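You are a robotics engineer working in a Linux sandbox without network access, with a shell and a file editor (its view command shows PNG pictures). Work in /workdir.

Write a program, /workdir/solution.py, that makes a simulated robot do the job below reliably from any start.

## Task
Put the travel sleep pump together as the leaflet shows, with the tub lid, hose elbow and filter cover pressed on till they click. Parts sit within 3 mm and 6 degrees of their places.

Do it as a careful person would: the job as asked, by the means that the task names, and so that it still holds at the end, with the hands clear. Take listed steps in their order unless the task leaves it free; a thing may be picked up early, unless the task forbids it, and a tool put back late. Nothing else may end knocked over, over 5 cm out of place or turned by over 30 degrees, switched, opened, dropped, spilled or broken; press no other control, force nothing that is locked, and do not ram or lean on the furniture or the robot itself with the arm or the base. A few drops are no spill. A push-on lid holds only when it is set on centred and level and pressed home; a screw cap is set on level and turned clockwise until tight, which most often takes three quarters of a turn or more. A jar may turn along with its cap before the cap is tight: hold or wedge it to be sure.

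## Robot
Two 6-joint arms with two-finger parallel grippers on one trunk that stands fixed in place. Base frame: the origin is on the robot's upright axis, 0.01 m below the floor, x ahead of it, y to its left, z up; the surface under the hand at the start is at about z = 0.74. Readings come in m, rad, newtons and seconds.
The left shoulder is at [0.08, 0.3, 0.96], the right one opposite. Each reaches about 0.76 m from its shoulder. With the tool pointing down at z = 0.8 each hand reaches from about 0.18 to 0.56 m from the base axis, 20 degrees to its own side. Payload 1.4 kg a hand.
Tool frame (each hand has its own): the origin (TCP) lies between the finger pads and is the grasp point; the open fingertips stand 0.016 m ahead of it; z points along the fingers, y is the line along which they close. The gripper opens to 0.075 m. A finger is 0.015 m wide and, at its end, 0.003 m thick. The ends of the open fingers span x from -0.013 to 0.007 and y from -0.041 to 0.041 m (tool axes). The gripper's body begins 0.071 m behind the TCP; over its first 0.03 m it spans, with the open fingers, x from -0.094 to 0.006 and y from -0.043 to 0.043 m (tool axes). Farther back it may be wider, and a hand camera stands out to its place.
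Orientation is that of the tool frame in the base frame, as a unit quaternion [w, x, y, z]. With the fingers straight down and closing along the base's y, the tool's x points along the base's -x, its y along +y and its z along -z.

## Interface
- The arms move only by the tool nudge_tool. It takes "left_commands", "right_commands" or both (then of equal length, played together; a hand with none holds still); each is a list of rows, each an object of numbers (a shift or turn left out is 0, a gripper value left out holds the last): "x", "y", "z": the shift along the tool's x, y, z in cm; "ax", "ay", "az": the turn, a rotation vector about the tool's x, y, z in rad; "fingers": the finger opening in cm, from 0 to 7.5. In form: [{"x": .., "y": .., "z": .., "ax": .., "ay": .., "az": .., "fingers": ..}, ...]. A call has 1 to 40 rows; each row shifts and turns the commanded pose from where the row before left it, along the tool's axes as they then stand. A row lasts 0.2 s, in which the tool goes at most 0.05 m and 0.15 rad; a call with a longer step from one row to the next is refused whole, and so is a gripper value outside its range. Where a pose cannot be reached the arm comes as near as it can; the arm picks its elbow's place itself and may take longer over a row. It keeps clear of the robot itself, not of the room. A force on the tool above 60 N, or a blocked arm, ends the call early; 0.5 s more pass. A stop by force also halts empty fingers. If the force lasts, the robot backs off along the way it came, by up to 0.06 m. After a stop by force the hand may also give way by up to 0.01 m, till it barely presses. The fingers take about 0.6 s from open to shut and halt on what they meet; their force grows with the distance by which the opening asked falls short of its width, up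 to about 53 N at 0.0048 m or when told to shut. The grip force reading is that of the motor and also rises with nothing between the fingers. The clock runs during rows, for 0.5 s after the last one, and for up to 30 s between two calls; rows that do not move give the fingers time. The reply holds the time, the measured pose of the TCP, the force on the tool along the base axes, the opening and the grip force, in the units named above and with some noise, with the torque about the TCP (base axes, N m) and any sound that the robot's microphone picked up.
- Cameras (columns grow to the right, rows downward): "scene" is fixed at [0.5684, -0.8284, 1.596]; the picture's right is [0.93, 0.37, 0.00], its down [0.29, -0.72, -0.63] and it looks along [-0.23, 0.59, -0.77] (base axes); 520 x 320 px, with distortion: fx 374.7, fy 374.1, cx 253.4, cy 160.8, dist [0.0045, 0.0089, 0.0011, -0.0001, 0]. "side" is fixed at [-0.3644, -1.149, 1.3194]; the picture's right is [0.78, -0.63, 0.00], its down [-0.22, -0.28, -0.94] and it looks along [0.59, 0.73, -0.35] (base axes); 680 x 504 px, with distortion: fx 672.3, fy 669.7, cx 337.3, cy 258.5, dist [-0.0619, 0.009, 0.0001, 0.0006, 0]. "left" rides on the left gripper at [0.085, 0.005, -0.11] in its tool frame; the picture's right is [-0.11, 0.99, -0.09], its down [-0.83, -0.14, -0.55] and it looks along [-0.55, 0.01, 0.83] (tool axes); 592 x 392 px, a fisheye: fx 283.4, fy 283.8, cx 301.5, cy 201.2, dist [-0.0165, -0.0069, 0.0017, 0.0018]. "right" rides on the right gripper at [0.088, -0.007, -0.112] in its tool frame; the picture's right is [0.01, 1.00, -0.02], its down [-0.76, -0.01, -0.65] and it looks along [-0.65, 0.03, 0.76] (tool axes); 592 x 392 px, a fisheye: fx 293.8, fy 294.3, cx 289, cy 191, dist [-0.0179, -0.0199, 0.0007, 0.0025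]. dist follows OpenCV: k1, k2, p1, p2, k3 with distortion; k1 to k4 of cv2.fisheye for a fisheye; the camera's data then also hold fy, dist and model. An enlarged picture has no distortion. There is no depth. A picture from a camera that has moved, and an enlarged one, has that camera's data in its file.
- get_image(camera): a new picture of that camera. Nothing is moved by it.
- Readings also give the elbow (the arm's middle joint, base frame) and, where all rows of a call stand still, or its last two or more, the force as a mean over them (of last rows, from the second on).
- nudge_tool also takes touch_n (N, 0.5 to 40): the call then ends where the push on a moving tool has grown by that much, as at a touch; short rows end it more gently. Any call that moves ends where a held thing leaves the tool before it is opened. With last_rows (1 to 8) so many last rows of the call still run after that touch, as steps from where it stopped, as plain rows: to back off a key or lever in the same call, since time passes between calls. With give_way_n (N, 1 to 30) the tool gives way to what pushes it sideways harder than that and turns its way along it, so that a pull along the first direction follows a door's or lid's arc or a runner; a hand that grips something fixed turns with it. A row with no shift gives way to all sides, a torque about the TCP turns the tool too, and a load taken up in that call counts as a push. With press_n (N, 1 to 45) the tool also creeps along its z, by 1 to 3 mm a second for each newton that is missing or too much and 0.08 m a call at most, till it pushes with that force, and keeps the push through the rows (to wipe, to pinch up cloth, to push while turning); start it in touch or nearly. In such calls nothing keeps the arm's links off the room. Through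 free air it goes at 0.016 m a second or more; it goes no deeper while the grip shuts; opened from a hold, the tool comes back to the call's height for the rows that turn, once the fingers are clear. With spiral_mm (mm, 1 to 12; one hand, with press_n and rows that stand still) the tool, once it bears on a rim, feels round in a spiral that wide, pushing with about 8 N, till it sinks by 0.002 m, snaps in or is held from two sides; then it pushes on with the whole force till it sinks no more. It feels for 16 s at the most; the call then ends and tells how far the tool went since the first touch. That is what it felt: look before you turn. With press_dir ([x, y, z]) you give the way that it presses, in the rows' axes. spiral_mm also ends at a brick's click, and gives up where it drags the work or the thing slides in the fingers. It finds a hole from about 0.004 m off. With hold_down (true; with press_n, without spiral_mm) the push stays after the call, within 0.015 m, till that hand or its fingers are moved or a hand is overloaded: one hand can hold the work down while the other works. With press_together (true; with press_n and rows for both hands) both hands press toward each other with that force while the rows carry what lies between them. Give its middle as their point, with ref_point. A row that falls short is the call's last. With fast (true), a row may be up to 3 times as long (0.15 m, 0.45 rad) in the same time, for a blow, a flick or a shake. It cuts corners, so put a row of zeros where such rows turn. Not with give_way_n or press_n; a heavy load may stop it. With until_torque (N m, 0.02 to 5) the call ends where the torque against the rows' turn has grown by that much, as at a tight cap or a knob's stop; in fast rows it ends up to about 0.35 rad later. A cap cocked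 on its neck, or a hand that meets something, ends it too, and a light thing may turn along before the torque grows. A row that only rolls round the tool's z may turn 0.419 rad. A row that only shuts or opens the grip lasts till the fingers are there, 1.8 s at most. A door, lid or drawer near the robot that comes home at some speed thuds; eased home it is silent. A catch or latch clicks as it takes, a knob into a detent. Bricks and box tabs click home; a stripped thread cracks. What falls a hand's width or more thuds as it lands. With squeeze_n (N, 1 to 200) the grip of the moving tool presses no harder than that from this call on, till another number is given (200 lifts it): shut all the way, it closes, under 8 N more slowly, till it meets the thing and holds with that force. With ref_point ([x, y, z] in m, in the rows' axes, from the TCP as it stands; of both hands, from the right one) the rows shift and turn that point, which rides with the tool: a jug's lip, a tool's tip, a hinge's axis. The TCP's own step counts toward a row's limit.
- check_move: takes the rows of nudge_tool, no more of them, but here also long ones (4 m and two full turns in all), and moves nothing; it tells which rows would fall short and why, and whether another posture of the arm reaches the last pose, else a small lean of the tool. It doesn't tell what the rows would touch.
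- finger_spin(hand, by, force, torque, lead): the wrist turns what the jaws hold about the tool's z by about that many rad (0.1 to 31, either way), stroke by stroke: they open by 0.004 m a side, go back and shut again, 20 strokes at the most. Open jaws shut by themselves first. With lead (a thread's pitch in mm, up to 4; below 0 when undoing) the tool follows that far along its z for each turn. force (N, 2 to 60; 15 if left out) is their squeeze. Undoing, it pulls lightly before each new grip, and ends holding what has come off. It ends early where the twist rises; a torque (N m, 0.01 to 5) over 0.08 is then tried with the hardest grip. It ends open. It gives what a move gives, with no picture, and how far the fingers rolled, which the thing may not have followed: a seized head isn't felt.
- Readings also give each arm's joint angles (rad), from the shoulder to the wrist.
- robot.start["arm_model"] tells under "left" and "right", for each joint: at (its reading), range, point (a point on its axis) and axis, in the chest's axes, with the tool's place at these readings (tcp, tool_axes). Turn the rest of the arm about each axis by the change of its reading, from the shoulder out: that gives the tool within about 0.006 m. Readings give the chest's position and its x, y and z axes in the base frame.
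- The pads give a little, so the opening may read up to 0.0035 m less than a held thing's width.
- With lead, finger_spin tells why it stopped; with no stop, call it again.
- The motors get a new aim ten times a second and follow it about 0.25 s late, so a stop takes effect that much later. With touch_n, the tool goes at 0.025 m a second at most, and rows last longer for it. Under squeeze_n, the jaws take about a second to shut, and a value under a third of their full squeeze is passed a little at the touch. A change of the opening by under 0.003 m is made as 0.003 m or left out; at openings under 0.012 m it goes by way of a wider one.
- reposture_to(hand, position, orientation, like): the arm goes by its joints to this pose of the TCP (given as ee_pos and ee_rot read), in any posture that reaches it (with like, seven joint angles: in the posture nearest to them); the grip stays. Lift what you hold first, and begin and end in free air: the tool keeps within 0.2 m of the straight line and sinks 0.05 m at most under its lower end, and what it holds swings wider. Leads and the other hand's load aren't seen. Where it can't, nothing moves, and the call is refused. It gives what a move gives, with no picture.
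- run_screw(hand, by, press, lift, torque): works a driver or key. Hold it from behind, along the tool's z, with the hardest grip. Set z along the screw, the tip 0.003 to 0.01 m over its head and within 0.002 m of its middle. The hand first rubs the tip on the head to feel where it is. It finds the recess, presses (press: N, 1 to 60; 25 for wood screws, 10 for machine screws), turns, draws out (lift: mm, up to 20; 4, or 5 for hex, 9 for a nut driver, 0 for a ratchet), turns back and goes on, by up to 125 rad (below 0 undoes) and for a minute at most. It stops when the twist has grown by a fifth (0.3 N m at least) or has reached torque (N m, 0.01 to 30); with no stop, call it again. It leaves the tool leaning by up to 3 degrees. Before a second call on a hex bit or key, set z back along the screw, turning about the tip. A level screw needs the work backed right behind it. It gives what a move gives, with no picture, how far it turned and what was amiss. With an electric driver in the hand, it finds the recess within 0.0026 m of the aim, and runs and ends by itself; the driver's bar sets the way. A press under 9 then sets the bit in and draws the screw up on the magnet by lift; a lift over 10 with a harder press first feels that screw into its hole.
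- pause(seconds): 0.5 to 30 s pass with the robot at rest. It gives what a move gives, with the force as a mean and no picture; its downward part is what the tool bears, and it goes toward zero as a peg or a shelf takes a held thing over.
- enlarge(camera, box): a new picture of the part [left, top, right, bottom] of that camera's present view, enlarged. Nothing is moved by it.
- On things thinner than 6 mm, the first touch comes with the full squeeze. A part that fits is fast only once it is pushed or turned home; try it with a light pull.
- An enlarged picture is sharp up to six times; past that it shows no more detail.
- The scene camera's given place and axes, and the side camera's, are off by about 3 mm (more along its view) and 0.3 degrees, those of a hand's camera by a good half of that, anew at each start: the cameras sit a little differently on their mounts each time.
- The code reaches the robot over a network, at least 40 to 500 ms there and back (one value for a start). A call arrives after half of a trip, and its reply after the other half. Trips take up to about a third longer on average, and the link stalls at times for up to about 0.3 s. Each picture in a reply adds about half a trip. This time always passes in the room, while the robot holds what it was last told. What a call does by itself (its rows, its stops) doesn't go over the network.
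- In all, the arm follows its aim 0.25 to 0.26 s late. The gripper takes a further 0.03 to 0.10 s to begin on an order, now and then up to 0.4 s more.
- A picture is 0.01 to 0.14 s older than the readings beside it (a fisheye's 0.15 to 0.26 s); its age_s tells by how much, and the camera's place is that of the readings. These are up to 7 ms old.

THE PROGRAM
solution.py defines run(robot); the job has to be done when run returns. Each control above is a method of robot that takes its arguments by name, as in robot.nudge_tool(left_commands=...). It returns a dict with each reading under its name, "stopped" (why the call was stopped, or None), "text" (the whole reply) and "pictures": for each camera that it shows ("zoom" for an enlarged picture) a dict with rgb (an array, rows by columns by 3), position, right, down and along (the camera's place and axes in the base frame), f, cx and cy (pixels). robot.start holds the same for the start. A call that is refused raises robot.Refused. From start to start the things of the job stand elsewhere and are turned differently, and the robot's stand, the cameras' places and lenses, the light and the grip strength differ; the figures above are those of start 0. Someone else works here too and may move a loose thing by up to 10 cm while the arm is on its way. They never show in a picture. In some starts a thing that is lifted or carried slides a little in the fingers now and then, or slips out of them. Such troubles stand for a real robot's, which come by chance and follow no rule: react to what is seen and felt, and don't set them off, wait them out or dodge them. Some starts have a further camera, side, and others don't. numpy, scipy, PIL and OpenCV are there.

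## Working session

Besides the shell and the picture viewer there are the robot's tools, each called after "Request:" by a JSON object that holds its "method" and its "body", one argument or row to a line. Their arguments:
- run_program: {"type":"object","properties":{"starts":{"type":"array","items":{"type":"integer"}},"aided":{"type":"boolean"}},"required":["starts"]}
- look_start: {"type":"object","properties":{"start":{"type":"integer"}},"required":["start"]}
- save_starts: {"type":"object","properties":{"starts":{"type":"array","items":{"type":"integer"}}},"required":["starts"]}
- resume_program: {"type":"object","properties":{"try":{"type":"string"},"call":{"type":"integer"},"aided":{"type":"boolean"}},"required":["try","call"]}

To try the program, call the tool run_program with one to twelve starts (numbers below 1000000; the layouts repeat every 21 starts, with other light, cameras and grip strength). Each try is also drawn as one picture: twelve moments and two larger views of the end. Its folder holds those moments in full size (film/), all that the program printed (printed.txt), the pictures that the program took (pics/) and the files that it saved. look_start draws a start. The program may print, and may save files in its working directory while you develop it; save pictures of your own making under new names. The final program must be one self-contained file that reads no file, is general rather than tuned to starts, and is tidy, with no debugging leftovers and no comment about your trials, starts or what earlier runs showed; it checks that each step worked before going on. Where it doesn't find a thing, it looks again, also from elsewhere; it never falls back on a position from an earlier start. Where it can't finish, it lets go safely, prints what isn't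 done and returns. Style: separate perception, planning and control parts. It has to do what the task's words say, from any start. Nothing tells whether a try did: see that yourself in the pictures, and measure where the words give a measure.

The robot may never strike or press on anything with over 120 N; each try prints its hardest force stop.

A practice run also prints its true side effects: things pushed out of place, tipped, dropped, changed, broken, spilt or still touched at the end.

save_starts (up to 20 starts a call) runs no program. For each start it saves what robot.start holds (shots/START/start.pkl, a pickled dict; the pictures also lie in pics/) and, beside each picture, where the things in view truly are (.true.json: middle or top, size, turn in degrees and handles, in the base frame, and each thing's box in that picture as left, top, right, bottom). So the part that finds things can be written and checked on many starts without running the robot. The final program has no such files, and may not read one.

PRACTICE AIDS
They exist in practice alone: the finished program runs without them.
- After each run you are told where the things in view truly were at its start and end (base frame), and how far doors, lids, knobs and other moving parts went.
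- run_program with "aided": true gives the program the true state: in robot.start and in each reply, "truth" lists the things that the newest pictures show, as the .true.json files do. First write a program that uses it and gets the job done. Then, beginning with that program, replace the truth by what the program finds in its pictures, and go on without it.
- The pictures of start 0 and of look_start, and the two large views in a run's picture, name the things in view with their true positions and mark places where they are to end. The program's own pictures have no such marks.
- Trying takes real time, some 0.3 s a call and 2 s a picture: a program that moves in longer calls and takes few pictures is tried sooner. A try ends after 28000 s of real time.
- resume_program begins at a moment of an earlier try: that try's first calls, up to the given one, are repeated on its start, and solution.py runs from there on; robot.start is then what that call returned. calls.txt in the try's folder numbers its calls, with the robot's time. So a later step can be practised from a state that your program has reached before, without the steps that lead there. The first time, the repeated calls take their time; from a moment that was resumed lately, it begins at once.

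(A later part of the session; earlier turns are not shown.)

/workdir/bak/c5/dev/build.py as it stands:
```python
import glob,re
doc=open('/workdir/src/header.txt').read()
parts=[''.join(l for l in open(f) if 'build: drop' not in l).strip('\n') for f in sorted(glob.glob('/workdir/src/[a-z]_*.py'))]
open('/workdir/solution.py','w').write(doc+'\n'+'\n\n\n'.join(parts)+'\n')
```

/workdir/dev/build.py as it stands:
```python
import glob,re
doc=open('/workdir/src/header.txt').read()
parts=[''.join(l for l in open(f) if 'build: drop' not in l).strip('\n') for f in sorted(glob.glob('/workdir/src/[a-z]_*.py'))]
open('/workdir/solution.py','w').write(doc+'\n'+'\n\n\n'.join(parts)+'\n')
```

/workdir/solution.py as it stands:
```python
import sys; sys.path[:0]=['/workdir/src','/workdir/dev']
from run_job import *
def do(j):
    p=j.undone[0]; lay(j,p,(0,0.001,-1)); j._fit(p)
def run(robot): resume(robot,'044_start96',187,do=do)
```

```bash
cd /workdir; cat src/m_handling.py src/n_survey.py 
```

```text
from l_driver import *  # build: drop

NUDGED = spread([5 * MM, 5 * MM, 1.5 * MM], [1.5 * DEG, 1.5 * DEG, 5 * DEG])     # what may befall a loose thing
PUMP_NUDGED = spread([2 * MM, 2 * MM, 0], [0, 0, 1 * DEG])
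SLIPPED = spread([2.5 * MM, 0.5 * MM, 2.5 * MM], [1 * DEG, 4 * DEG, 1 * DEG])  # and a held one, in tool axes
ROLLED = 10 * DEG
LET_GO = spread([1.5 * MM, 1.5 * MM, 3 * MM], 2 * DEG)
PUSHED = spread([0.7 * MM, 0.7 * MM, 1.5 * MM], [1.5 * DEG, 1.5 * DEG, 1 * DEG])
OVERREACH = 6 * MM      # fingertips that get this far below the top of a seated part have not met it
DIP = 10 * MM           # how far a part goes in before its twist is undone
THIN = 7.5 * MM
SHUT = 1.2 * MM         # fingers that close farther hold nothing
GRIPPING_PUSH = 34      # the most newtons with which a part is pushed while it is still held


class Misfit:
    """How a part sits: whether it is within its guides, and how far it stands proud of its seat at the most."""

    def __init__(self, world, part):
        body = world.body(part.name)
        self.seat = seat = world.nearest_seat(part, body.pose)
        offset = body.pivot() - body.at(seat).pivot()
        angles = turn_vector(body.pose[:3, :3] @ seat[:3, :3].T)
        self.proud = (body.points() - body.at(seat).points())[:, 2].max()
        self.aside, self.askew = np.linalg.norm(offset[:2]), abs(angles[2])
        self.guided = (self.aside < 3.5 * MM and offset[2] < part.guided * world.scale
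                       and np.linalg.norm(angles[:2]) < 10 * DEG and self.askew < 6 * DEG)


class Handler:
    """Takes, carries, seats and presses single parts."""

    def __init__(self, world, eyes, driver, random):
        self.world, self.eyes, self.driver, self.random = world, eyes, driver, random
        self.taken_from = None

    def cameras(self, arm):
        return arm.name, self.world.other(arm).name, "scene"

    def confirm(self, name, doubt, cameras):
        """Makes sure that a thing still is where it was, give or take the doubt."""
        for share in (0.2, 1):
            self.world.loosen(name, share * doubt)
            if self.eyes.look_at(name, cameras) is not False:
                return
        raise Lost(name)

    def confirm_held(self, part, cameras, share=1.0):
        """The same for a held part, which may slide between the pads and, where it is round, roll."""
        axis = np.pad(self.world.things[part.name].anchor[:3, 2], (3, 0))
        self.confirm(part.name, share * (SLIPPED + part.rolls * np.outer(axis, axis) * ROLLED ** 2), cameras)

    def inspect(self, part):
        """Measures how a part sits on the pump; tells whether a hand's camera saw it there."""
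        for arm in self.world.arms.values():
            if arm.opening < WIDEST - 5 * MM and Obstacles(self.world, arm).clearance(arm, arm.posture[None], WIDEST) > 2:
                self.driver.set_fingers(arm, WIDEST)
        self.confirm(PUMP, PUMP_NUDGED, (*HANDS, "scene"))
        seen = self.eyes.look_at(part.name, HANDS)
        if seen:
            self.eyes.look_at(part.name, ["scene"])
        return bool(seen)

    def stand_by(self, arm, tools, body):
        """Gets the other arm out of the way of these tool poses, to where it can watch the body."""
        postures = [self.driver.posture_for(arm, tool) for tool in tools]
        above = [raised(arm, posture, 0.1) for posture in postures]
        busy = [*fill_in([arm.posture, *above], 0.4), *postures]
        sight = body.pivot() - (tools[-1] @ arm.mount)[:3, 3]
        viewpoint = plan_viewpoint(self.world, self.world.other(arm), apply(body.pose, body.shape.points * body.scale),
                                   0.3, self.random, busy, [sight])
        self.driver.travel(self.world.other(arm), viewpoint)

    def pick(self, part, leg):
        lift = HOVER + part.lead * bool(self.world.things[part.name].parent)
        self._grip(part, leg)
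        self.driver.rise(leg.arm, lift)
        self.confirm_held(part, (leg.arm.name, "scene"))

    def _grip(self, part, leg):
        arm, world, driver = leg.arm, self.world, self.driver

        def grasp(height):
            return shifted(world.body(part.name).pose @ leg.grasp, height * UP)

        self.stand_by(arm, [grasp(0), leg.end.body.pose @ leg.grasp], leg.end.body)
        driver.set_fingers(arm, WIDEST)
        driver.travel(arm, driver.posture_for(arm, grasp(HOVER)))
        for height in (HOVER / 2, 0):
            self.confirm(part.name, NUDGED if height else NUDGED / 9, (arm.name, "scene"))
            distance, angle = gap(world.body(part.name).pose, leg.start.body.pose)
            if distance > 8 * MM or angle > 7 * DEG:
                raise Mishap("the %s lies otherwise than was planned for" % part.name)
            if height:
                driver.set_fingers(arm, leg.opening)
            driver.settle(arm, grasp(height + 4 * MM), 1.5 * MM)
        if np.ptp(part.shape.ends @ world.body(part.name).pose[2, :3].round()) < THIN:
            driver.lower(arm, grasp(-4 * MM))       # a thin part is taken with the fingertips on what it lies on
        else:
            driver.settle(arm, grasp(0))
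        if gap(arm.pose(), grasp(0))[0] > 3 * MM:
            raise Blocked("the fingers did not get to the %s" % part.name)
        driver.set_fingers(arm, 0, part.squeeze)
        if not max(leg.width - 4 * MM, SHUT) < arm.opening < leg.width + 3 * MM:
            driver.set_fingers(arm, loose_opening(max(arm.opening, leg.width)))
            raise Blocked("the fingers did not close squarely on the %s" % part.name)
        self.taken_from = world.body(part.name).pose
        in_hand = inverse(arm.pose()) @ self.taken_from @ leg.grasp
        in_hand = pose(in_hand[:3, 3] * (1, 0, 1), turn(turn_vector(in_hand[:3, :3]) * (0, 1, 0))) @ inverse(leg.grasp)
        world.put(part.name, arm.pose() @ in_hand, SLIPPED / 9, arm)

    def place(self, part, leg):
        arm, world, driver = leg.arm, self.world, self.driver
        if not leg.end.seat:
            return self._set_down(part, arm, leg.end.body.pose, leg.width)
        self._lead_in(part, leg)
        body = world.body(part.name)
        depth = (body.pose - world.nearest_seat(part, body.pose))[2, 3] - leg.short
        depth += 5 * MM if part.clicks and not leg.short else 0
        if part.tight and depth > MM:
            driver.press(arm, body.pivot(), GRIPPING_PUSH, depth)
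        self.let_go(part, arm, leg.width, world.things[PUMP], 0 if part.tight else leg.short)

    def _tool_over(self, part, frame, height, twist=0.0):
        """Where the tool has to be for the held part to hang that high over a pose."""
        return pose(frame[:3, 3] + height * UP, turns(2, twist) @ frame[:3, :3]) @ inverse(self.world.things[part.name].anchor)

    def _set_down(self, part, arm, frame, width):
        tool = functools.partial(self._tool_over, part, frame)
        self.driver.travel(arm, self.driver.posture_for(arm, tool(23 * MM)))
        self.confirm_held(part, self.cameras(arm))
        self.driver.settle(arm, tool(6 * MM))
        self.driver.lower(arm, tool(-6 * MM))
        self.let_go(part, arm, width)

    def _lead_in(self, part, leg):
        """Brings the held part over its seat by sight, and down into its guides by feel."""
        arm, world, driver = leg.arm, self.world, self.driver
        hover, lead, rim = part.hover * world.scale, part.lead * world.scale, part.guided * world.scale - leg.short

        def tool(height, twist=0.0):
            return self._tool_over(part, world.nearest_seat(part, leg.end.body.pose), height, twist)

        def look(share, first=arm):
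            self.confirm(PUMP, PUMP_NUDGED * min(share, 1), self.cameras(first))
            self.confirm_held(part, self.cameras(first), share)

        twist = part.twist and plan_twist(world, arm, part.twist, tool, (hover, lead - DIP))
        driver.travel(arm, driver.posture_for(arm, tool(hover, twist)))
        look(1)
        driver.move(arm, tool(hover, twist))
        for attempt in range(4):
            driver.settle(arm, tool(lead + 5 * MM, twist), 1.2 * MM)
            look(3 if attempt else 0.1, world.other(arm) if attempt % 2 else arm)
            driver.settle(arm, tool(lead + 2.5 * MM, twist), 1.2 * MM if twist else 0.6 * MM)
            if twist and driver.lower(arm, tool(lead - DIP, twist)) < DIP / 2:
                driver.move(arm, tool(lead - DIP), 0.15)
                look(0.3)
            if gap(arm.pose(), tool(0))[1] < 10 * DEG and driver.lower(arm, tool(leg.short), rim) < rim:
                if lead - leg.short < 2 * MM:       # too little of it is in its guides for them to centre it
                    driver.settle(arm, tool(leg.short))
                return
            driver.move(arm, shifted(arm.pose(), (tool(lead + 5 * MM) - arm.pose())[2, 3] * UP))
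        raise Mishap("the %s does not go into its guides" % part.name)

    def let_go(self, part, arm, width, parent=None, fall=0.0):
        frame = shifted(self.world.body(part.name).pose, -fall * UP)
        self.driver.rest(arm)
        self.world.put(part.name, frame, LET_GO, parent)
        self.driver.set_fingers(arm, loose_opening(width))
        self.driver.rise(arm, HOVER)

    def has_dropped(self, part):
        """Feels whether a part that was held has left the fingers."""
        world, arm = self.world, self.world.holder(part.name)
        if arm:
            self.driver.set_fingers(arm, 0)
        if not arm or arm.opening > SHUT:
            return False
        frame, seat = world.body(part.name).pose, Misfit(world, part).seat
        if np.linalg.norm((frame - seat)[:2, 3]) < 8 * MM:
            world.put(part.name, seat, LET_GO, world.things[PUMP])
        else:
            world.put(part.name, frame, NUDGED)
        return True

    def back_off(self):
        """Lifts each hand that is down among the things."""
        for arm in self.world.arms.values():
            room = self.world.table_height() + 0.17 - arm.pose()[2, 3]
            if room > 0:
                with contextlib.suppress(Mishap):
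                    self.driver.rise(arm, max(room, 20 * MM))

    def put_back(self, part):
        """Sets the held part down on the bare table by feel, however it may sit in the fingers."""
        world, arm = self.world, self.world.holder(part.name)
        leg = Router(world, part, self.random).set_down()
        tool = functools.partial(self._tool_over, part, leg.end.body.pose if leg else self.taken_from)
        self.driver.travel(arm, self.driver.posture_for(arm, tool(HOVER)))
        self.driver.settle(arm, tool(25 * MM), 1.5 * MM)
        self.driver.lower(arm, tool(-8 * MM))
        self.let_go(part, arm, arm.opening)

    def push(self, part, spot, opening, force):
        """Pushes down on a spot of a seated part till it clicks or stands the force, and feels how high it sits then."""
        world, driver = self.world, self.driver

        def place():
            return apply(world.body(part.name).pose, spot * world.scale)

        plan = plan_push(world, part.name, place(), opening, self.random)
        if plan is None:
            raise Mishap("no hand can push on the %s" % part.name)
        arm, rotation = plan
        self.stand_by(arm, [tool_on_spot(rotation, place())], world.body(part.name))
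        driver.set_fingers(arm, 50 * MM)
        driver.travel(arm, driver.posture_for(arm, tool_on_spot(rotation, place() + 25 * MM * UP)))
        self.confirm(PUMP, PUMP_NUDGED, (arm.name,))
        driver.set_fingers(arm, opening, 20)
        driver.settle(arm, tool_on_spot(rotation, place() + 3 * MM * UP), MM)
        depth = (place() - apply(Misfit(world, part).seat, spot * world.scale))[2] + OVERREACH
        rest = driver.lower(arm, tool_on_spot(rotation, place() - depth * UP))
        if rest < 0.5 * MM:
            raise Lost(part.name)
        rest -= driver.press(arm, place() + (rest - depth) * UP, force, rest)
        world.put(part.name, shifted(Misfit(world, part).seat, max(rest - OVERREACH, 0) * UP), PUSHED, world.things[PUMP])
        driver.move(arm, shifted(arm.pose(), 5 * MM * UP), 0.15)
        driver.rise(arm, 30 * MM)
from m_handling import *  # build: drop

# Things that are easy to tell come first, since they may hide the others or look like them.
SEARCH_ORDER = [LEAFLET, "water tub", "tub seal", "tub lid", "filter cover", "coarse filter", "hose elbow",
                *BOARDS, "baffle", "pleated filter"]


class Survey:
    """Looks round till each thing has been seen in one place from two sides."""

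    def __init__(self, world, eyes, driver, random):
        self.world, self.eyes, self.driver, self.random = world, eyes, driver, random
        self.finder = Finder(world, eyes)
        self.table = []

    def begin(self):
        for hand in HANDS:
            self.eyes.find_own_fingers(hand)
        self._find_pump()
        middle = self.world.body(PUMP).pivot()[1]
        self.table = [square((0.51, middle + side * 0.24), 0.24) for side in (1, -1)]
        seen = [self._sees_pump_again(hand) for hand in HANDS]
        for arm, count in zip(self.world.arms.values(), seen):
            self._calibrate(arm, count)
        if not self.eyes.look_at(PUMP, ["scene"]):
            self._sees_pump_again("scene")
        self.finder.find([LEAFLET], [View(self.eyes, camera, square((0.75, middle), (0.2, 0.3)), quarters=False)
                                     for camera in self.eyes.lenses])
        self.seek(SEARCH_ORDER, self.table)

    def _find_pump(self):
        area = square((0.48, 0), (0.22, 0.4))
        for swivel in (0, 0.3, 0.5):
            if swivel:
                for arm in self.world.arms.values():
                    self.driver.follow(arm, [arm.home + (-swivel * np.sign(arm.kinematics.foot[1]), -swivel, 0, 0, 0, 0)])
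            for camera in ("scene", *HANDS, "side"):
                if camera in self.eyes.lenses and self._sees_pump(camera, area, Finder.TABLE_HEIGHT):
                    return
                self.world.forget(PUMP)
        raise Impasse("the pump is nowhere to be seen")

    def _sees_pump(self, camera, area, height):
        return self.finder.find_pump(self.eyes.close_up(camera, level_points(area, height + 0.04), 0.1), area)

    def _sees_pump_again(self, camera):
        pump = self.world.body(PUMP)
        return any(self._sees_pump(camera, square(pump.pivot(), reach), pump.pose[2, 3]) for reach in (0.07, 0.17))

    def _calibrate(self, arm, seen):
        """Learns an arm's errors from how its camera sees the pump from several sides."""
        sights = []
        while seen < 4 and len(sights) < 7:
            self.view(arm, self.world.body(PUMP).points(), 0.3 if seen else 0.4, sights)
            seen += bool(seen and self.eyes.look_at(PUMP, [arm.name]) or self._sees_pump_again(arm.name))
        if not seen:
            raise Impasse("the %s hand's camera does not see the pump" % arm.name)
        self.driver.park(arm)

    def view(self, arm, points, distance, sights):
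        """Brings a hand's camera to where it sees the points otherwise than along these lines of sight."""
        with contextlib.suppress(Mishap):
            self.driver.travel(arm, plan_viewpoint(self.world, arm, points, distance, self.random, unlike=sights))
        sights.append(points.mean(axis=0) - self.world.cameras[arm.name].pose()[:3, 3])

    def _onlooker(self, spot):
        """The empty hand that is best placed to look at a spot, with its fingers out of its camera's way."""
        arm = min(self.world.arms.values(),
                  key=lambda arm: abs(arm.kinematics.foot[1] - spot[1]) + bool(self.world.held_by(arm)))
        if arm.opening < WIDEST - 5 * MM:
            self.driver.set_fingers(arm, WIDEST)
        return arm

    def _photograph(self, area, sights):
        """Views of an area from two places that are not among the sights yet, and at first from the scene camera."""
        views = [] if sights else [View(self.eyes, "scene", area)]
        middle, width = area.mean(axis=0), np.ptp(area, axis=0).max()
        arm = self._onlooker(middle)
        for _ in range(2):
            self.view(arm, level_points(square(middle, 0.38 * width), self.world.table_height()), 0.2 + width / 2, sights)
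            views.append(View(self.eyes, arm.name, area))
        self.driver.park(arm)
        return views

    def seek(self, names, areas, rounds=3, levels=(ON_BOARD,)):
        """Finds those of the things that have no place; tells whether all the parts among them have one now."""
        latest, sights = [], [[] for _ in areas]
        for attempt in range(rounds):
            earlier, latest = latest, [view for area, taken in zip(areas, sights) for view in self._photograph(area, taken)]
            views = latest + earlier
            for name in names:
                missing = [each for each in (BOARDS if name in BOARDS else [name]) if each not in self.world.things]
                if missing and not self.finder.find(missing, views) and attempt and name not in STANDING_FLAT:
                    any(self.finder.find(missing, views, True, level) for level in levels)
            if all(name in self.world.things or name in STANDING_FLAT and attempt for name in names):
                return True
        return False

    def sees_from_elsewhere(self, name):
        """Looks from other sides for a thing near its place; tells whether two of these looks showed it."""
        world = self.world
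        arm, seen = self._onlooker(world.body(name).pivot()), 0
        sights = [world.body(name).pivot() - world.cameras[arm.name].pose()[:3, 3]]
        world.loosen(name, spread(3 * MM, 5 * DEG))
        while seen < 2 and len(sights) < 3 + seen:
            self.view(arm, world.body(name).points(), 0.24, sights)
            self.eyes.look_at(PUMP, [arm.name])
            seen += bool(self.eyes.look_at(name, [arm.name]))
        return seen == 2

    def find_again(self, part):
        """Looks round a part's last place. Of two poses that look the same, it has the one that it could fall into."""
        world, before = self.world, self.world.body(part.name)
        world.forget(part.name)
        self.driver.park_both()
        if self.seek([part.name], [square(before.pivot(), 0.16)], 3, (ON_BOARD, ON_PUMP)):
            thing = world.things[part.name]
            thing.anchor = max(thing.anchor, thing.anchor @ part.quarter_turn,
                               key=lambda frame: abs(frame[:3, 0] @ before.pose[:3, 0]) - abs(frame[2, 0]))

    def check_round(self, part):
        """Looks whether the loose parts near one still lie where they did, since any of them may be in its way now."""
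        world = self.world
        for other in PARTS:
            if other is not part and world.is_loose(other.name):
                is_near = gap(world.body(other.name).pose, world.body(part.name).pose)[0] < 0.2
                if is_near and not self.sees_from_elsewhere(other.name):
                    self.find_again(other)

    def find_pump_again(self):
        arm, sights = self._onlooker(self.world.body(PUMP).pivot()), []
        seen = self._sees_pump_again("scene")
        while seen < 2 and len(sights) < 4:
            self.view(arm, self.world.body(PUMP).points(), 0.4, sights)
            seen += self._sees_pump_again(arm.name)
        if not seen:
            raise Lost(PUMP)
```

```bash
cd /workdir; cat src/o_job.py; cat dev/ed.py dev/stub.py dev/run_job.py; python -m pyflakes --version; python -m pycodestyle --version
```

```text
from n_survey import *  # build: drop

MOST_STEPS = 20         # for one part
MOST_PUSHES = 4
MOST_SETBACKS = 3       # before a part is looked for anew


class Job:
    """Puts the parts on in the leaflet's order, and sees that each is home before it takes the next."""

    def __init__(self, robot):
        self.robot, self.random = robot, np.random.default_rng(0)
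        self.world = World(robot.start)
        self.eyes = Eyes(robot, self.world)
        self.driver = Driver(robot, self.world, self.random)
        self.survey, self.handler = (kind(self.world, self.eyes, self.driver, self.random) for kind in (Survey, Handler))
        self.undone = list(PARTS)
        self.pushes, self.setbacks, self.felt = 0, 0, False

    def run(self):
        self.survey.begin()
        while self.undone:
            self._fit(self.undone[0])
            self.undone.pop(0)

    def _fit(self, part):
        self.driver.clicks, self.pushes, self.setbacks, self.felt = 0, 0, 0, False
        trouble = None
        for _ in range(MOST_STEPS):
            try:
                if trouble:
                    self._recover(part, trouble)
                trouble = None
                if self._step(part):
                    return
            except (Mishap, self.robot.Refused) as mishap:
                trouble = mishap
        raise Impasse(trouble or "the %s does not go home" % part.name)

    def _step(self, part):
        """Does the next thing that the part needs; tells whether it is home."""
        world = self.world
        if part.name not in world.things and not self.survey.seek([part.name], self.survey.table, rounds=6):
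            raise Impasse("the %s is nowhere to be seen" % part.name)
        if world.things[part.name].parent is world.things[PUMP]:
            seen = self.handler.inspect(part)
            if not seen or not Misfit(world, part).guided:
                seen = self.survey.sees_from_elsewhere(part.name) or seen
            if (seen or self.felt) and self._is_home(part):
                world.put(part.name, Misfit(world, part).seat, spread(0.5 * MM, 0.5 * DEG), world.things[PUMP])
                return True
            if self._wants_push(part):
                self._push(part)
                return False
            if not seen:
                raise Lost(part.name)
        self.pushes, self.felt = 0, False
        self._carry(part)
        return False

    def _is_home(self, part):
        """A part that may still sink has to sit better than the task asks, since the measure has its errors."""
        misfit, is_fast = Misfit(self.world, part), self.driver.clicks or self.pushes >= MOST_PUSHES
        return (self.driver.clicks or not part.clicks) and misfit.guided and misfit.proud < (3 if is_fast else 1.8) * MM

    def _wants_push(self, part):
        """A part is set on anew if it would click home askew, or if it is loose and pushing does not help."""
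        misfit = Misfit(self.world, part)
        is_straight = misfit.guided and (misfit.askew < 4 * DEG or not part.clicks)
        most = MOST_PUSHES if misfit.aside < 1.5 * MM else 1
        return self.driver.clicks or is_straight and (part.tight or self.pushes < most)

    def _push(self, part):
        body = self.world.body(part.name)
        spots = [(apply(flip, spot), opening) for spot, opening in part.pushes for flip in part.symmetries]
        spot, opening = max(spots, key=lambda push: apply(body.pose, push[0])[2])
        self.pushes += 1
        force = min(43 + 4 * self.pushes, 52) if part.tight else 12 + 6 * self.pushes
        self.handler.push(part, spot, opening * self.world.scale, force)
        self.felt = True

    def _carry(self, part):
        """Brings the part one station nearer to its seat."""
        legs = Router(self.world, part, self.random).legs()
        if not legs:
            raise Lost(part.name, "no hand can bring the %s to its seat")
        leg = legs[0]
        if self.world.holder(part.name):
            self.handler.stand_by(leg.arm, [leg.end.body.pose @ leg.grasp], leg.end.body)
        else:
            self.handler.pick(part, leg)
            self.setbacks = 0
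        self.handler.place(part, leg)

    def _recover(self, part, trouble):
        """Backs the hands off, and looks for what was lost."""
        world = self.world
        lost = part.name if self.handler.has_dropped(part) else trouble.name if isinstance(trouble, Lost) else None
        self.handler.back_off()
        self.setbacks += bool(world.holder(part.name) or world.is_loose(part.name))
        if lost == PUMP:
            self.survey.find_pump_again()
        elif self.setbacks > MOST_SETBACKS or lost and not self.survey.sees_from_elsewhere(lost):
            self._begin_anew(part)
        elif lost is None:
            if isinstance(trouble, Blocked) and world.is_loose(part.name):
                self.survey.check_round(part)
            self.driver.park_both()

    def _begin_anew(self, part):
        """Gives up what is believed of a part, and the hold on it."""
        if self.world.holder(part.name):
            self.handler.put_back(part)
        self.setbacks = 0
        self.survey.find_again(part)

    def withdraw(self):
        """Sets down what is still held, and takes both hands away."""
        for _ in range(3 if PUMP in self.world.things else 0):
            with contextlib.suppress(Mishap, self.robot.Refused):
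                for part in self.undone:
                    if not self.handler.has_dropped(part) and self.world.holder(part.name):
                        self.handler.put_back(part)
            with contextlib.suppress(self.robot.Refused):
                self.handler.back_off()
                self.driver.park_both()


def run(robot):
    job = Job(robot)
    try:
        job.run()
    except (Impasse, Mishap, robot.Refused) as reason:
        print("Stopped, since %s. Not done: %s." % (reason, ", ".join(part.name for part in job.undone)))
    else:
        print("The pump is put together.")
    finally:
        job.withdraw()
def sub(f,a,b,n=1):
    f=f if '/' in f else __import__('glob').glob(f'/workdir/src/{f}_*.py')[0]
    s=open(f).read(); assert a in s,(f,a); assert n==0 or s.count(a)==1,('many',f,a); open(f,'w').write(s.replace(a,b))
import sys; sys.path[:0]=['/workdir/src','/workdir/dev']
from run_job import run
from tracing import *
import o_job,traceback,resource
from o_job import *
EV=[]
def say(*a): s=' '.join(map(str,a)); log('##',s); EV.append(s)
def short(n): return n.replace(' filter','').split()[-1][:4]
def tilt(T): return math.degrees(math.acos(min(1,-T[2,2])))*(1 if T[2,0]<0 else -1)
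def wrapm(cls,name,pre=None,post=None):
    f=getattr(cls,name)
    def g(self,*a,**k):
        if pre: pre(self,*a,**k)
        r=f(self,*a,**k)
        if post: post(self,r,*a,**k)
        return r
    setattr(cls,name,g)
J=[None]; CALLS=[0]
def pre_step(self,part):
    J[0]=self; d=self.driver
    dump(f'state{CALLS[0]}',dict(world=self.world,aims={a.name:t for a,t in d.aims.items()},clicks=d.clicks,undone=len(self.undone),table=self.survey.table,casts=self.eyes.casts,lenses=self.eyes.lenses if not os.path.exists('dump/world.pkl') else None))
    if not os.path.exists('dump/world.pkl'): dump('world',self.world); dump('lenses',self.eyes.lenses)
    log(f'== step {part.name} call {CALLS[0]} cpu {time.process_time():.0f}')
wrapm(Job,'_step',pre_step,lambda s,r,p: r and log('## HOME',p.name))
wrapm(Job,'_recover',lambda s,p,t: say('!',f'[{CALLS[0]}]',str(t)[:110]))
def post_legs(self,L):
    s=short(self.part.name)+' '+'+'.join(f'{l.arm.name[0].upper()}{l.width*1e3:.0f}({tilt(l.start.body.pose@l.grasp):.0f},{tilt(l.end.body.pose@l.grasp):.0f}){l.cost:.1f}' for l in L)
    log('## route',s,*([ 'short %.1f'%(L[0].short*1e3),'tcp',L[0].grasp[:3,3]*1e3] if L else []))
    if len(L)!=1: EV.append(f'{short(self.part.name)}x{len(L)}')
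wrapm(Router,'legs',None,post_legs)
wrapm(Misfit,'__init__',None,lambda s,r,w,p: LAST.get('mf')!=(t:=rel(s.seat,w.body(p.name).pose)) and (LAST.update(mf=t),log('## misfit',t,'p%.1f'%(s.proud*1e3))))
wrapm(Handler,'push',None,lambda s,r,p,*a: say('push',short(p.name),'%.1f'%(Misfit(s.world,p).proud*1e3)))
class Counting:
    def __init__(s,r): s._r=r; s.start=r.start; s.Refused=r.Refused
    def __getattr__(s,n):
        f=getattr(s._r,n)
        def g(**k): CALLS[0]+=1; return f(**k)
        return g
def run(robot):
    try: o_job.run(Counting(robot))
    except Exception: print(traceback.format_exc()[-900:])
    print('; '.join(EV)); print('cpu %.0f mem %d calls %d'%(time.process_time(),resource.getrusage(0).ru_maxrss//1024,CALLS[0]))
def restore(robot,folder,call):
    S=pickle.load(open(f'/workdir/runs/{folder}/dump/state{call}.pkl','rb')); CALLS[0]=call
    robot=Counting(robot); robot.start=robot.pause(seconds=.5)
    j=Job.__new__(Job); j.robot=robot; j.random=np.random.default_rng(1); w=j.world=S['world']
    for a in w.arms.values(): a.bulk=Bulk(a.mount)
    if 'free_sides' in w.__dict__: del w.free_sides; w.table_sides=0.,0.
    e=j.eyes=Eyes.__new__(Eyes); e.robot=robot; e.world=w; e.casts=S['casts']; e.lenses=pickle.load(open(f'/workdir/runs/{folder}/dump/lenses.pkl','rb'))
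    d=j.driver=Driver(robot,w,j.random); d.aims={w.arms[k]:v for k,v in S['aims'].items()}; d.clicks=S['clicks']
    j.survey,j.handler=Survey(w,e,d,j.random),Handler(w,e,d,j.random); j.survey.table=S['table']; j.undone=PARTS[-S['undone']:]; j.pushes=j.setbacks=0; j.felt=False
    return j
def resume(robot,folder,call,parts=9,do=None):
    j=restore(robot,folder,call)
    try:
        if do: do(j)
        else:
            for _ in range(min(parts,len(j.undone))): j._fit(j.undone[0]); j.undone.pop(0)
    except Exception: print(traceback.format_exc()[-500:])
    print('; '.join(EV))

def lay(j,part,up):
    """dev: put the part on the table with its axis `up` pointing up"""
    for _ in range(3):
        R=Router(j.world,part,j.random); old=part.rests
        part.rests=[(r,h,1.) for r,h,s in old]; 
        rot=Rotation.align_vectors([UP],[up])[0].as_matrix(); h=-(part.shape.ends.reshape(-1,3)@rot[2]).min()
        spots={tuple(np.round(apply(f,part.shape.middle)[:2],2)) for f,s in table_poses(j.world,part)}; part.rests=old
        R.seats=[Station(j.world,part,R.grasps,pose((*(np.array(s)-(turns(2,a*DEG)@rot@part.shape.middle)[:2]),j.world.table_height()+h*j.world.scale),turns(2,a*DEG)@rot)) for s in spots for a in range(0,360,30)]
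        L=R.legs(); j.handler.pick(part,L[0]); j.handler.place(part,L[0])
        if len(L)==1: break
    say('laid',short(part.name),np.round(j.world.body(part.name).pose[2,:3],1)); j.world.forget(part.name); j.driver.park_both()
    j.survey.seek([part.name],j.survey.table,rounds=4)
    say('found',np.round(j.world.body(part.name).pose[2,:3],1) if part.name in j.world.things else None)
python3.13: No module named pyflakes
python3.13: No module named pycodestyle
```

```bash
cd /workdir; mkdir -p bak/c10a && cp src/*.py src/header.txt bak/c10a/; cat > dev/lint.py <<'EOF'
import ast,re,sys,builtins,collections
s=open('/workdir/solution.py').read(); t=ast.parse(s)
loads=collections.Counter(n.id for n in ast.walk(t) if isinstance(n,ast.Name) and isinstance(n.ctx,ast.Load))
attrs=collections.Counter(n.attr for n in ast.walk(t) if isinstance(n,ast.Attribute) and isinstance(n.ctx,ast.Load))
defined=set(dir(builtins))
for n in ast.walk(t):
    if isinstance(n,(ast.Import,ast.ImportFrom)):
        for a in n.names:
            nm=(a.asname or a.name); defined.add(nm)
            if not loads[nm]: print('unused import',nm)
    elif isinstance(n,(ast.FunctionDef,ast.ClassDef)):
        defined.add(n.name)
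        if not loads[n.name] and not attrs[n.name] and not n.name.startswith('__') and n.name!='run': print('unused def',n.name)
    elif isinstance(n,ast.Name) and isinstance(n.ctx,ast.Store):
        defined.add(n.id)
        if not loads[n.id] and not attrs[n.id] and n.id!='_': print('unused name',n.id,n.lineno)
    elif isinstance(n,ast.arg): defined.add(n.arg)
    elif isinstance(n,ast.ExceptHandler) and n.name: defined.add(n.name)
    elif isinstance(n,ast.Attribute) and isinstance(n.ctx,ast.Store) and not attrs[n.attr]: print('unused attr',n.attr,n.lineno)
for f in ast.walk(t):
    if isinstance(f,ast.FunctionDef):
        L={n.id for n in ast.walk(f) if isinstance(n,ast.Name) and isinstance(n.ctx,ast.Load)}
        for n in ast.walk(f):
            nm=n.id if isinstance(n,ast.Name) and isinstance(n.ctx,ast.Store) else n.arg if isinstance(n,ast.arg) else None
            if nm and nm not in L and nm not in('_','self'): print('unused local',f.name,nm,n.lineno)
for k in loads:
    if k not in defined: print('undefined',k)
import glob
for f in sorted(glob.glob('/workdir/src/[a-z]_*.py')):
    for i,l in enumerate(open(f),1):
        if len(l.rstrip('\n'))>120: print(f[13:],i,len(l)-1,l.strip())
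print(len(s.splitlines()),'lines',len(s),'chars')
EOF
python dev/build.py; python dev/lint.py
```

```text
unused import ndimage
unused import optimize
unused attr shares 744
unused local blocks thing 1143
e_things.py 170 121 Part("baffle", slab_shape((25.5, 1.75), 51, 0.8, GREY), (66, 0, 20), (56, 30, 22), slab_grips((25.6, 1.75), 51, 0.5),
e_things.py 182 122 Part("coarse filter", slab_shape((22, 5.5), 30, 1, GREEN), (-45, 37.4, 82), (12, 11, 6), slab_grips((22, 5.5), 30, 0),
f_fit.py 72 123 self.pulls = np.column_stack([across, -(across * local[:, :2]).sum(axis=1) / local[:, 2]]) @ picture.pose[:3, :3].T
i_search.py 15 123 xx, yy, xy = (np.einsum("ijk,ijk->ij", *pair) for pair in ((along_x, along_x), (along_y, along_y), (along_x, along_y)))
i_search.py 71 121 found += [(scores[tuple(peak)], body.at(shifted(body.pose, centre + np.append(peak - count, 0) * grain)))
i_search.py 255 126 for _, body in likely_places(picture, [Body(shape, world.scale, frame) for frame in frames], area, blocks, 5)]
j_planner.py 45 122 shoulders = np.maximum(np.hypot(x - self.shoulder[0], np.abs(y) - self.shoulder[1]), z - self.shoulder[2]) - 0.055
k_paths.py 17 123 return np.vstack([np.linspace(first, second, 2 + int(np.abs((second - first) * (1, 1, 1, 0.6, 0.6, 0.4)).max() / step))
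k_paths.py 45 121 first, last = (raised(arm, end, max(level - height, 15 * MM)) for end, height in zip((start, goal), heights))
k_paths.py 91 121 return postures[min(batch, key=lambda index: costs[index] + 2 * hidden(eyes[index], points, screens).mean())]
k_paths.py 104 121 """As much of a twist, either way, as the arm has reach and room for; `tool` gives its pose at a height and twist."""
k_paths.py 107 122 postures, margins = arm.solve(np.array([tool(height, twist * share) for height in heights for share in (0.5, 1)]))
k_paths.py 123 123 rotations = turns(2, random.uniform(0, 2 * math.pi, count)) @ turns(1, random.uniform(-1.1, 0.5, count)) @ FINGERS_DOWN
l_driver.py 61 123 position, orientation, like = (list(self.reply[arm.name + key]) for key in ("_ee_pos", "_ee_rot", "_joint angles"))
l_driver.py 135 123 self.trims[arm] = np.clip(0.9 * self.trims[arm] + 0.55 * (arm.solve(tool)[0] - arm.posture), -MOST_TRIM, MOST_TRIM)
m_handling.py 56 122 if arm.opening < WIDEST - 5 * MM and Obstacles(self.world, arm).clearance(arm, arm.posture[None], WIDEST) > 2:
m_handling.py 126 127 return pose(frame[:3, 3] + height * UP, turns(2, twist) @ frame[:3, :3]) @ inverse(self.world.things[part.name].anchor)
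m_handling.py 206 121 """Pushes down on a spot of a seated part till it clicks or stands the force, and feels how high it sits then."""
m_handling.py 227 122 world.put(part.name, shifted(Misfit(world, part).seat, max(rest - OVERREACH, 0) * UP), PUSHED, world.things[PUMP])
n_survey.py 36 122 self.driver.follow(arm, [arm.home + (-swivel * np.sign(arm.kinematics.foot[1]), -swivel, 0, 0, 0, 0)])
n_survey.py 80 122 self.view(arm, level_points(square(middle, 0.38 * width), self.world.table_height()), 0.2 + width / 2, sights)
n_survey.py 89 124 earlier, latest = latest, [view for area, taken in zip(areas, sights) for view in self._photograph(area, taken)]
o_job.py 16 121 self.survey, self.handler = (kind(self.world, self.eyes, self.driver, self.random) for kind in (Survey, Handler))
2564 lines 134470 chars
```

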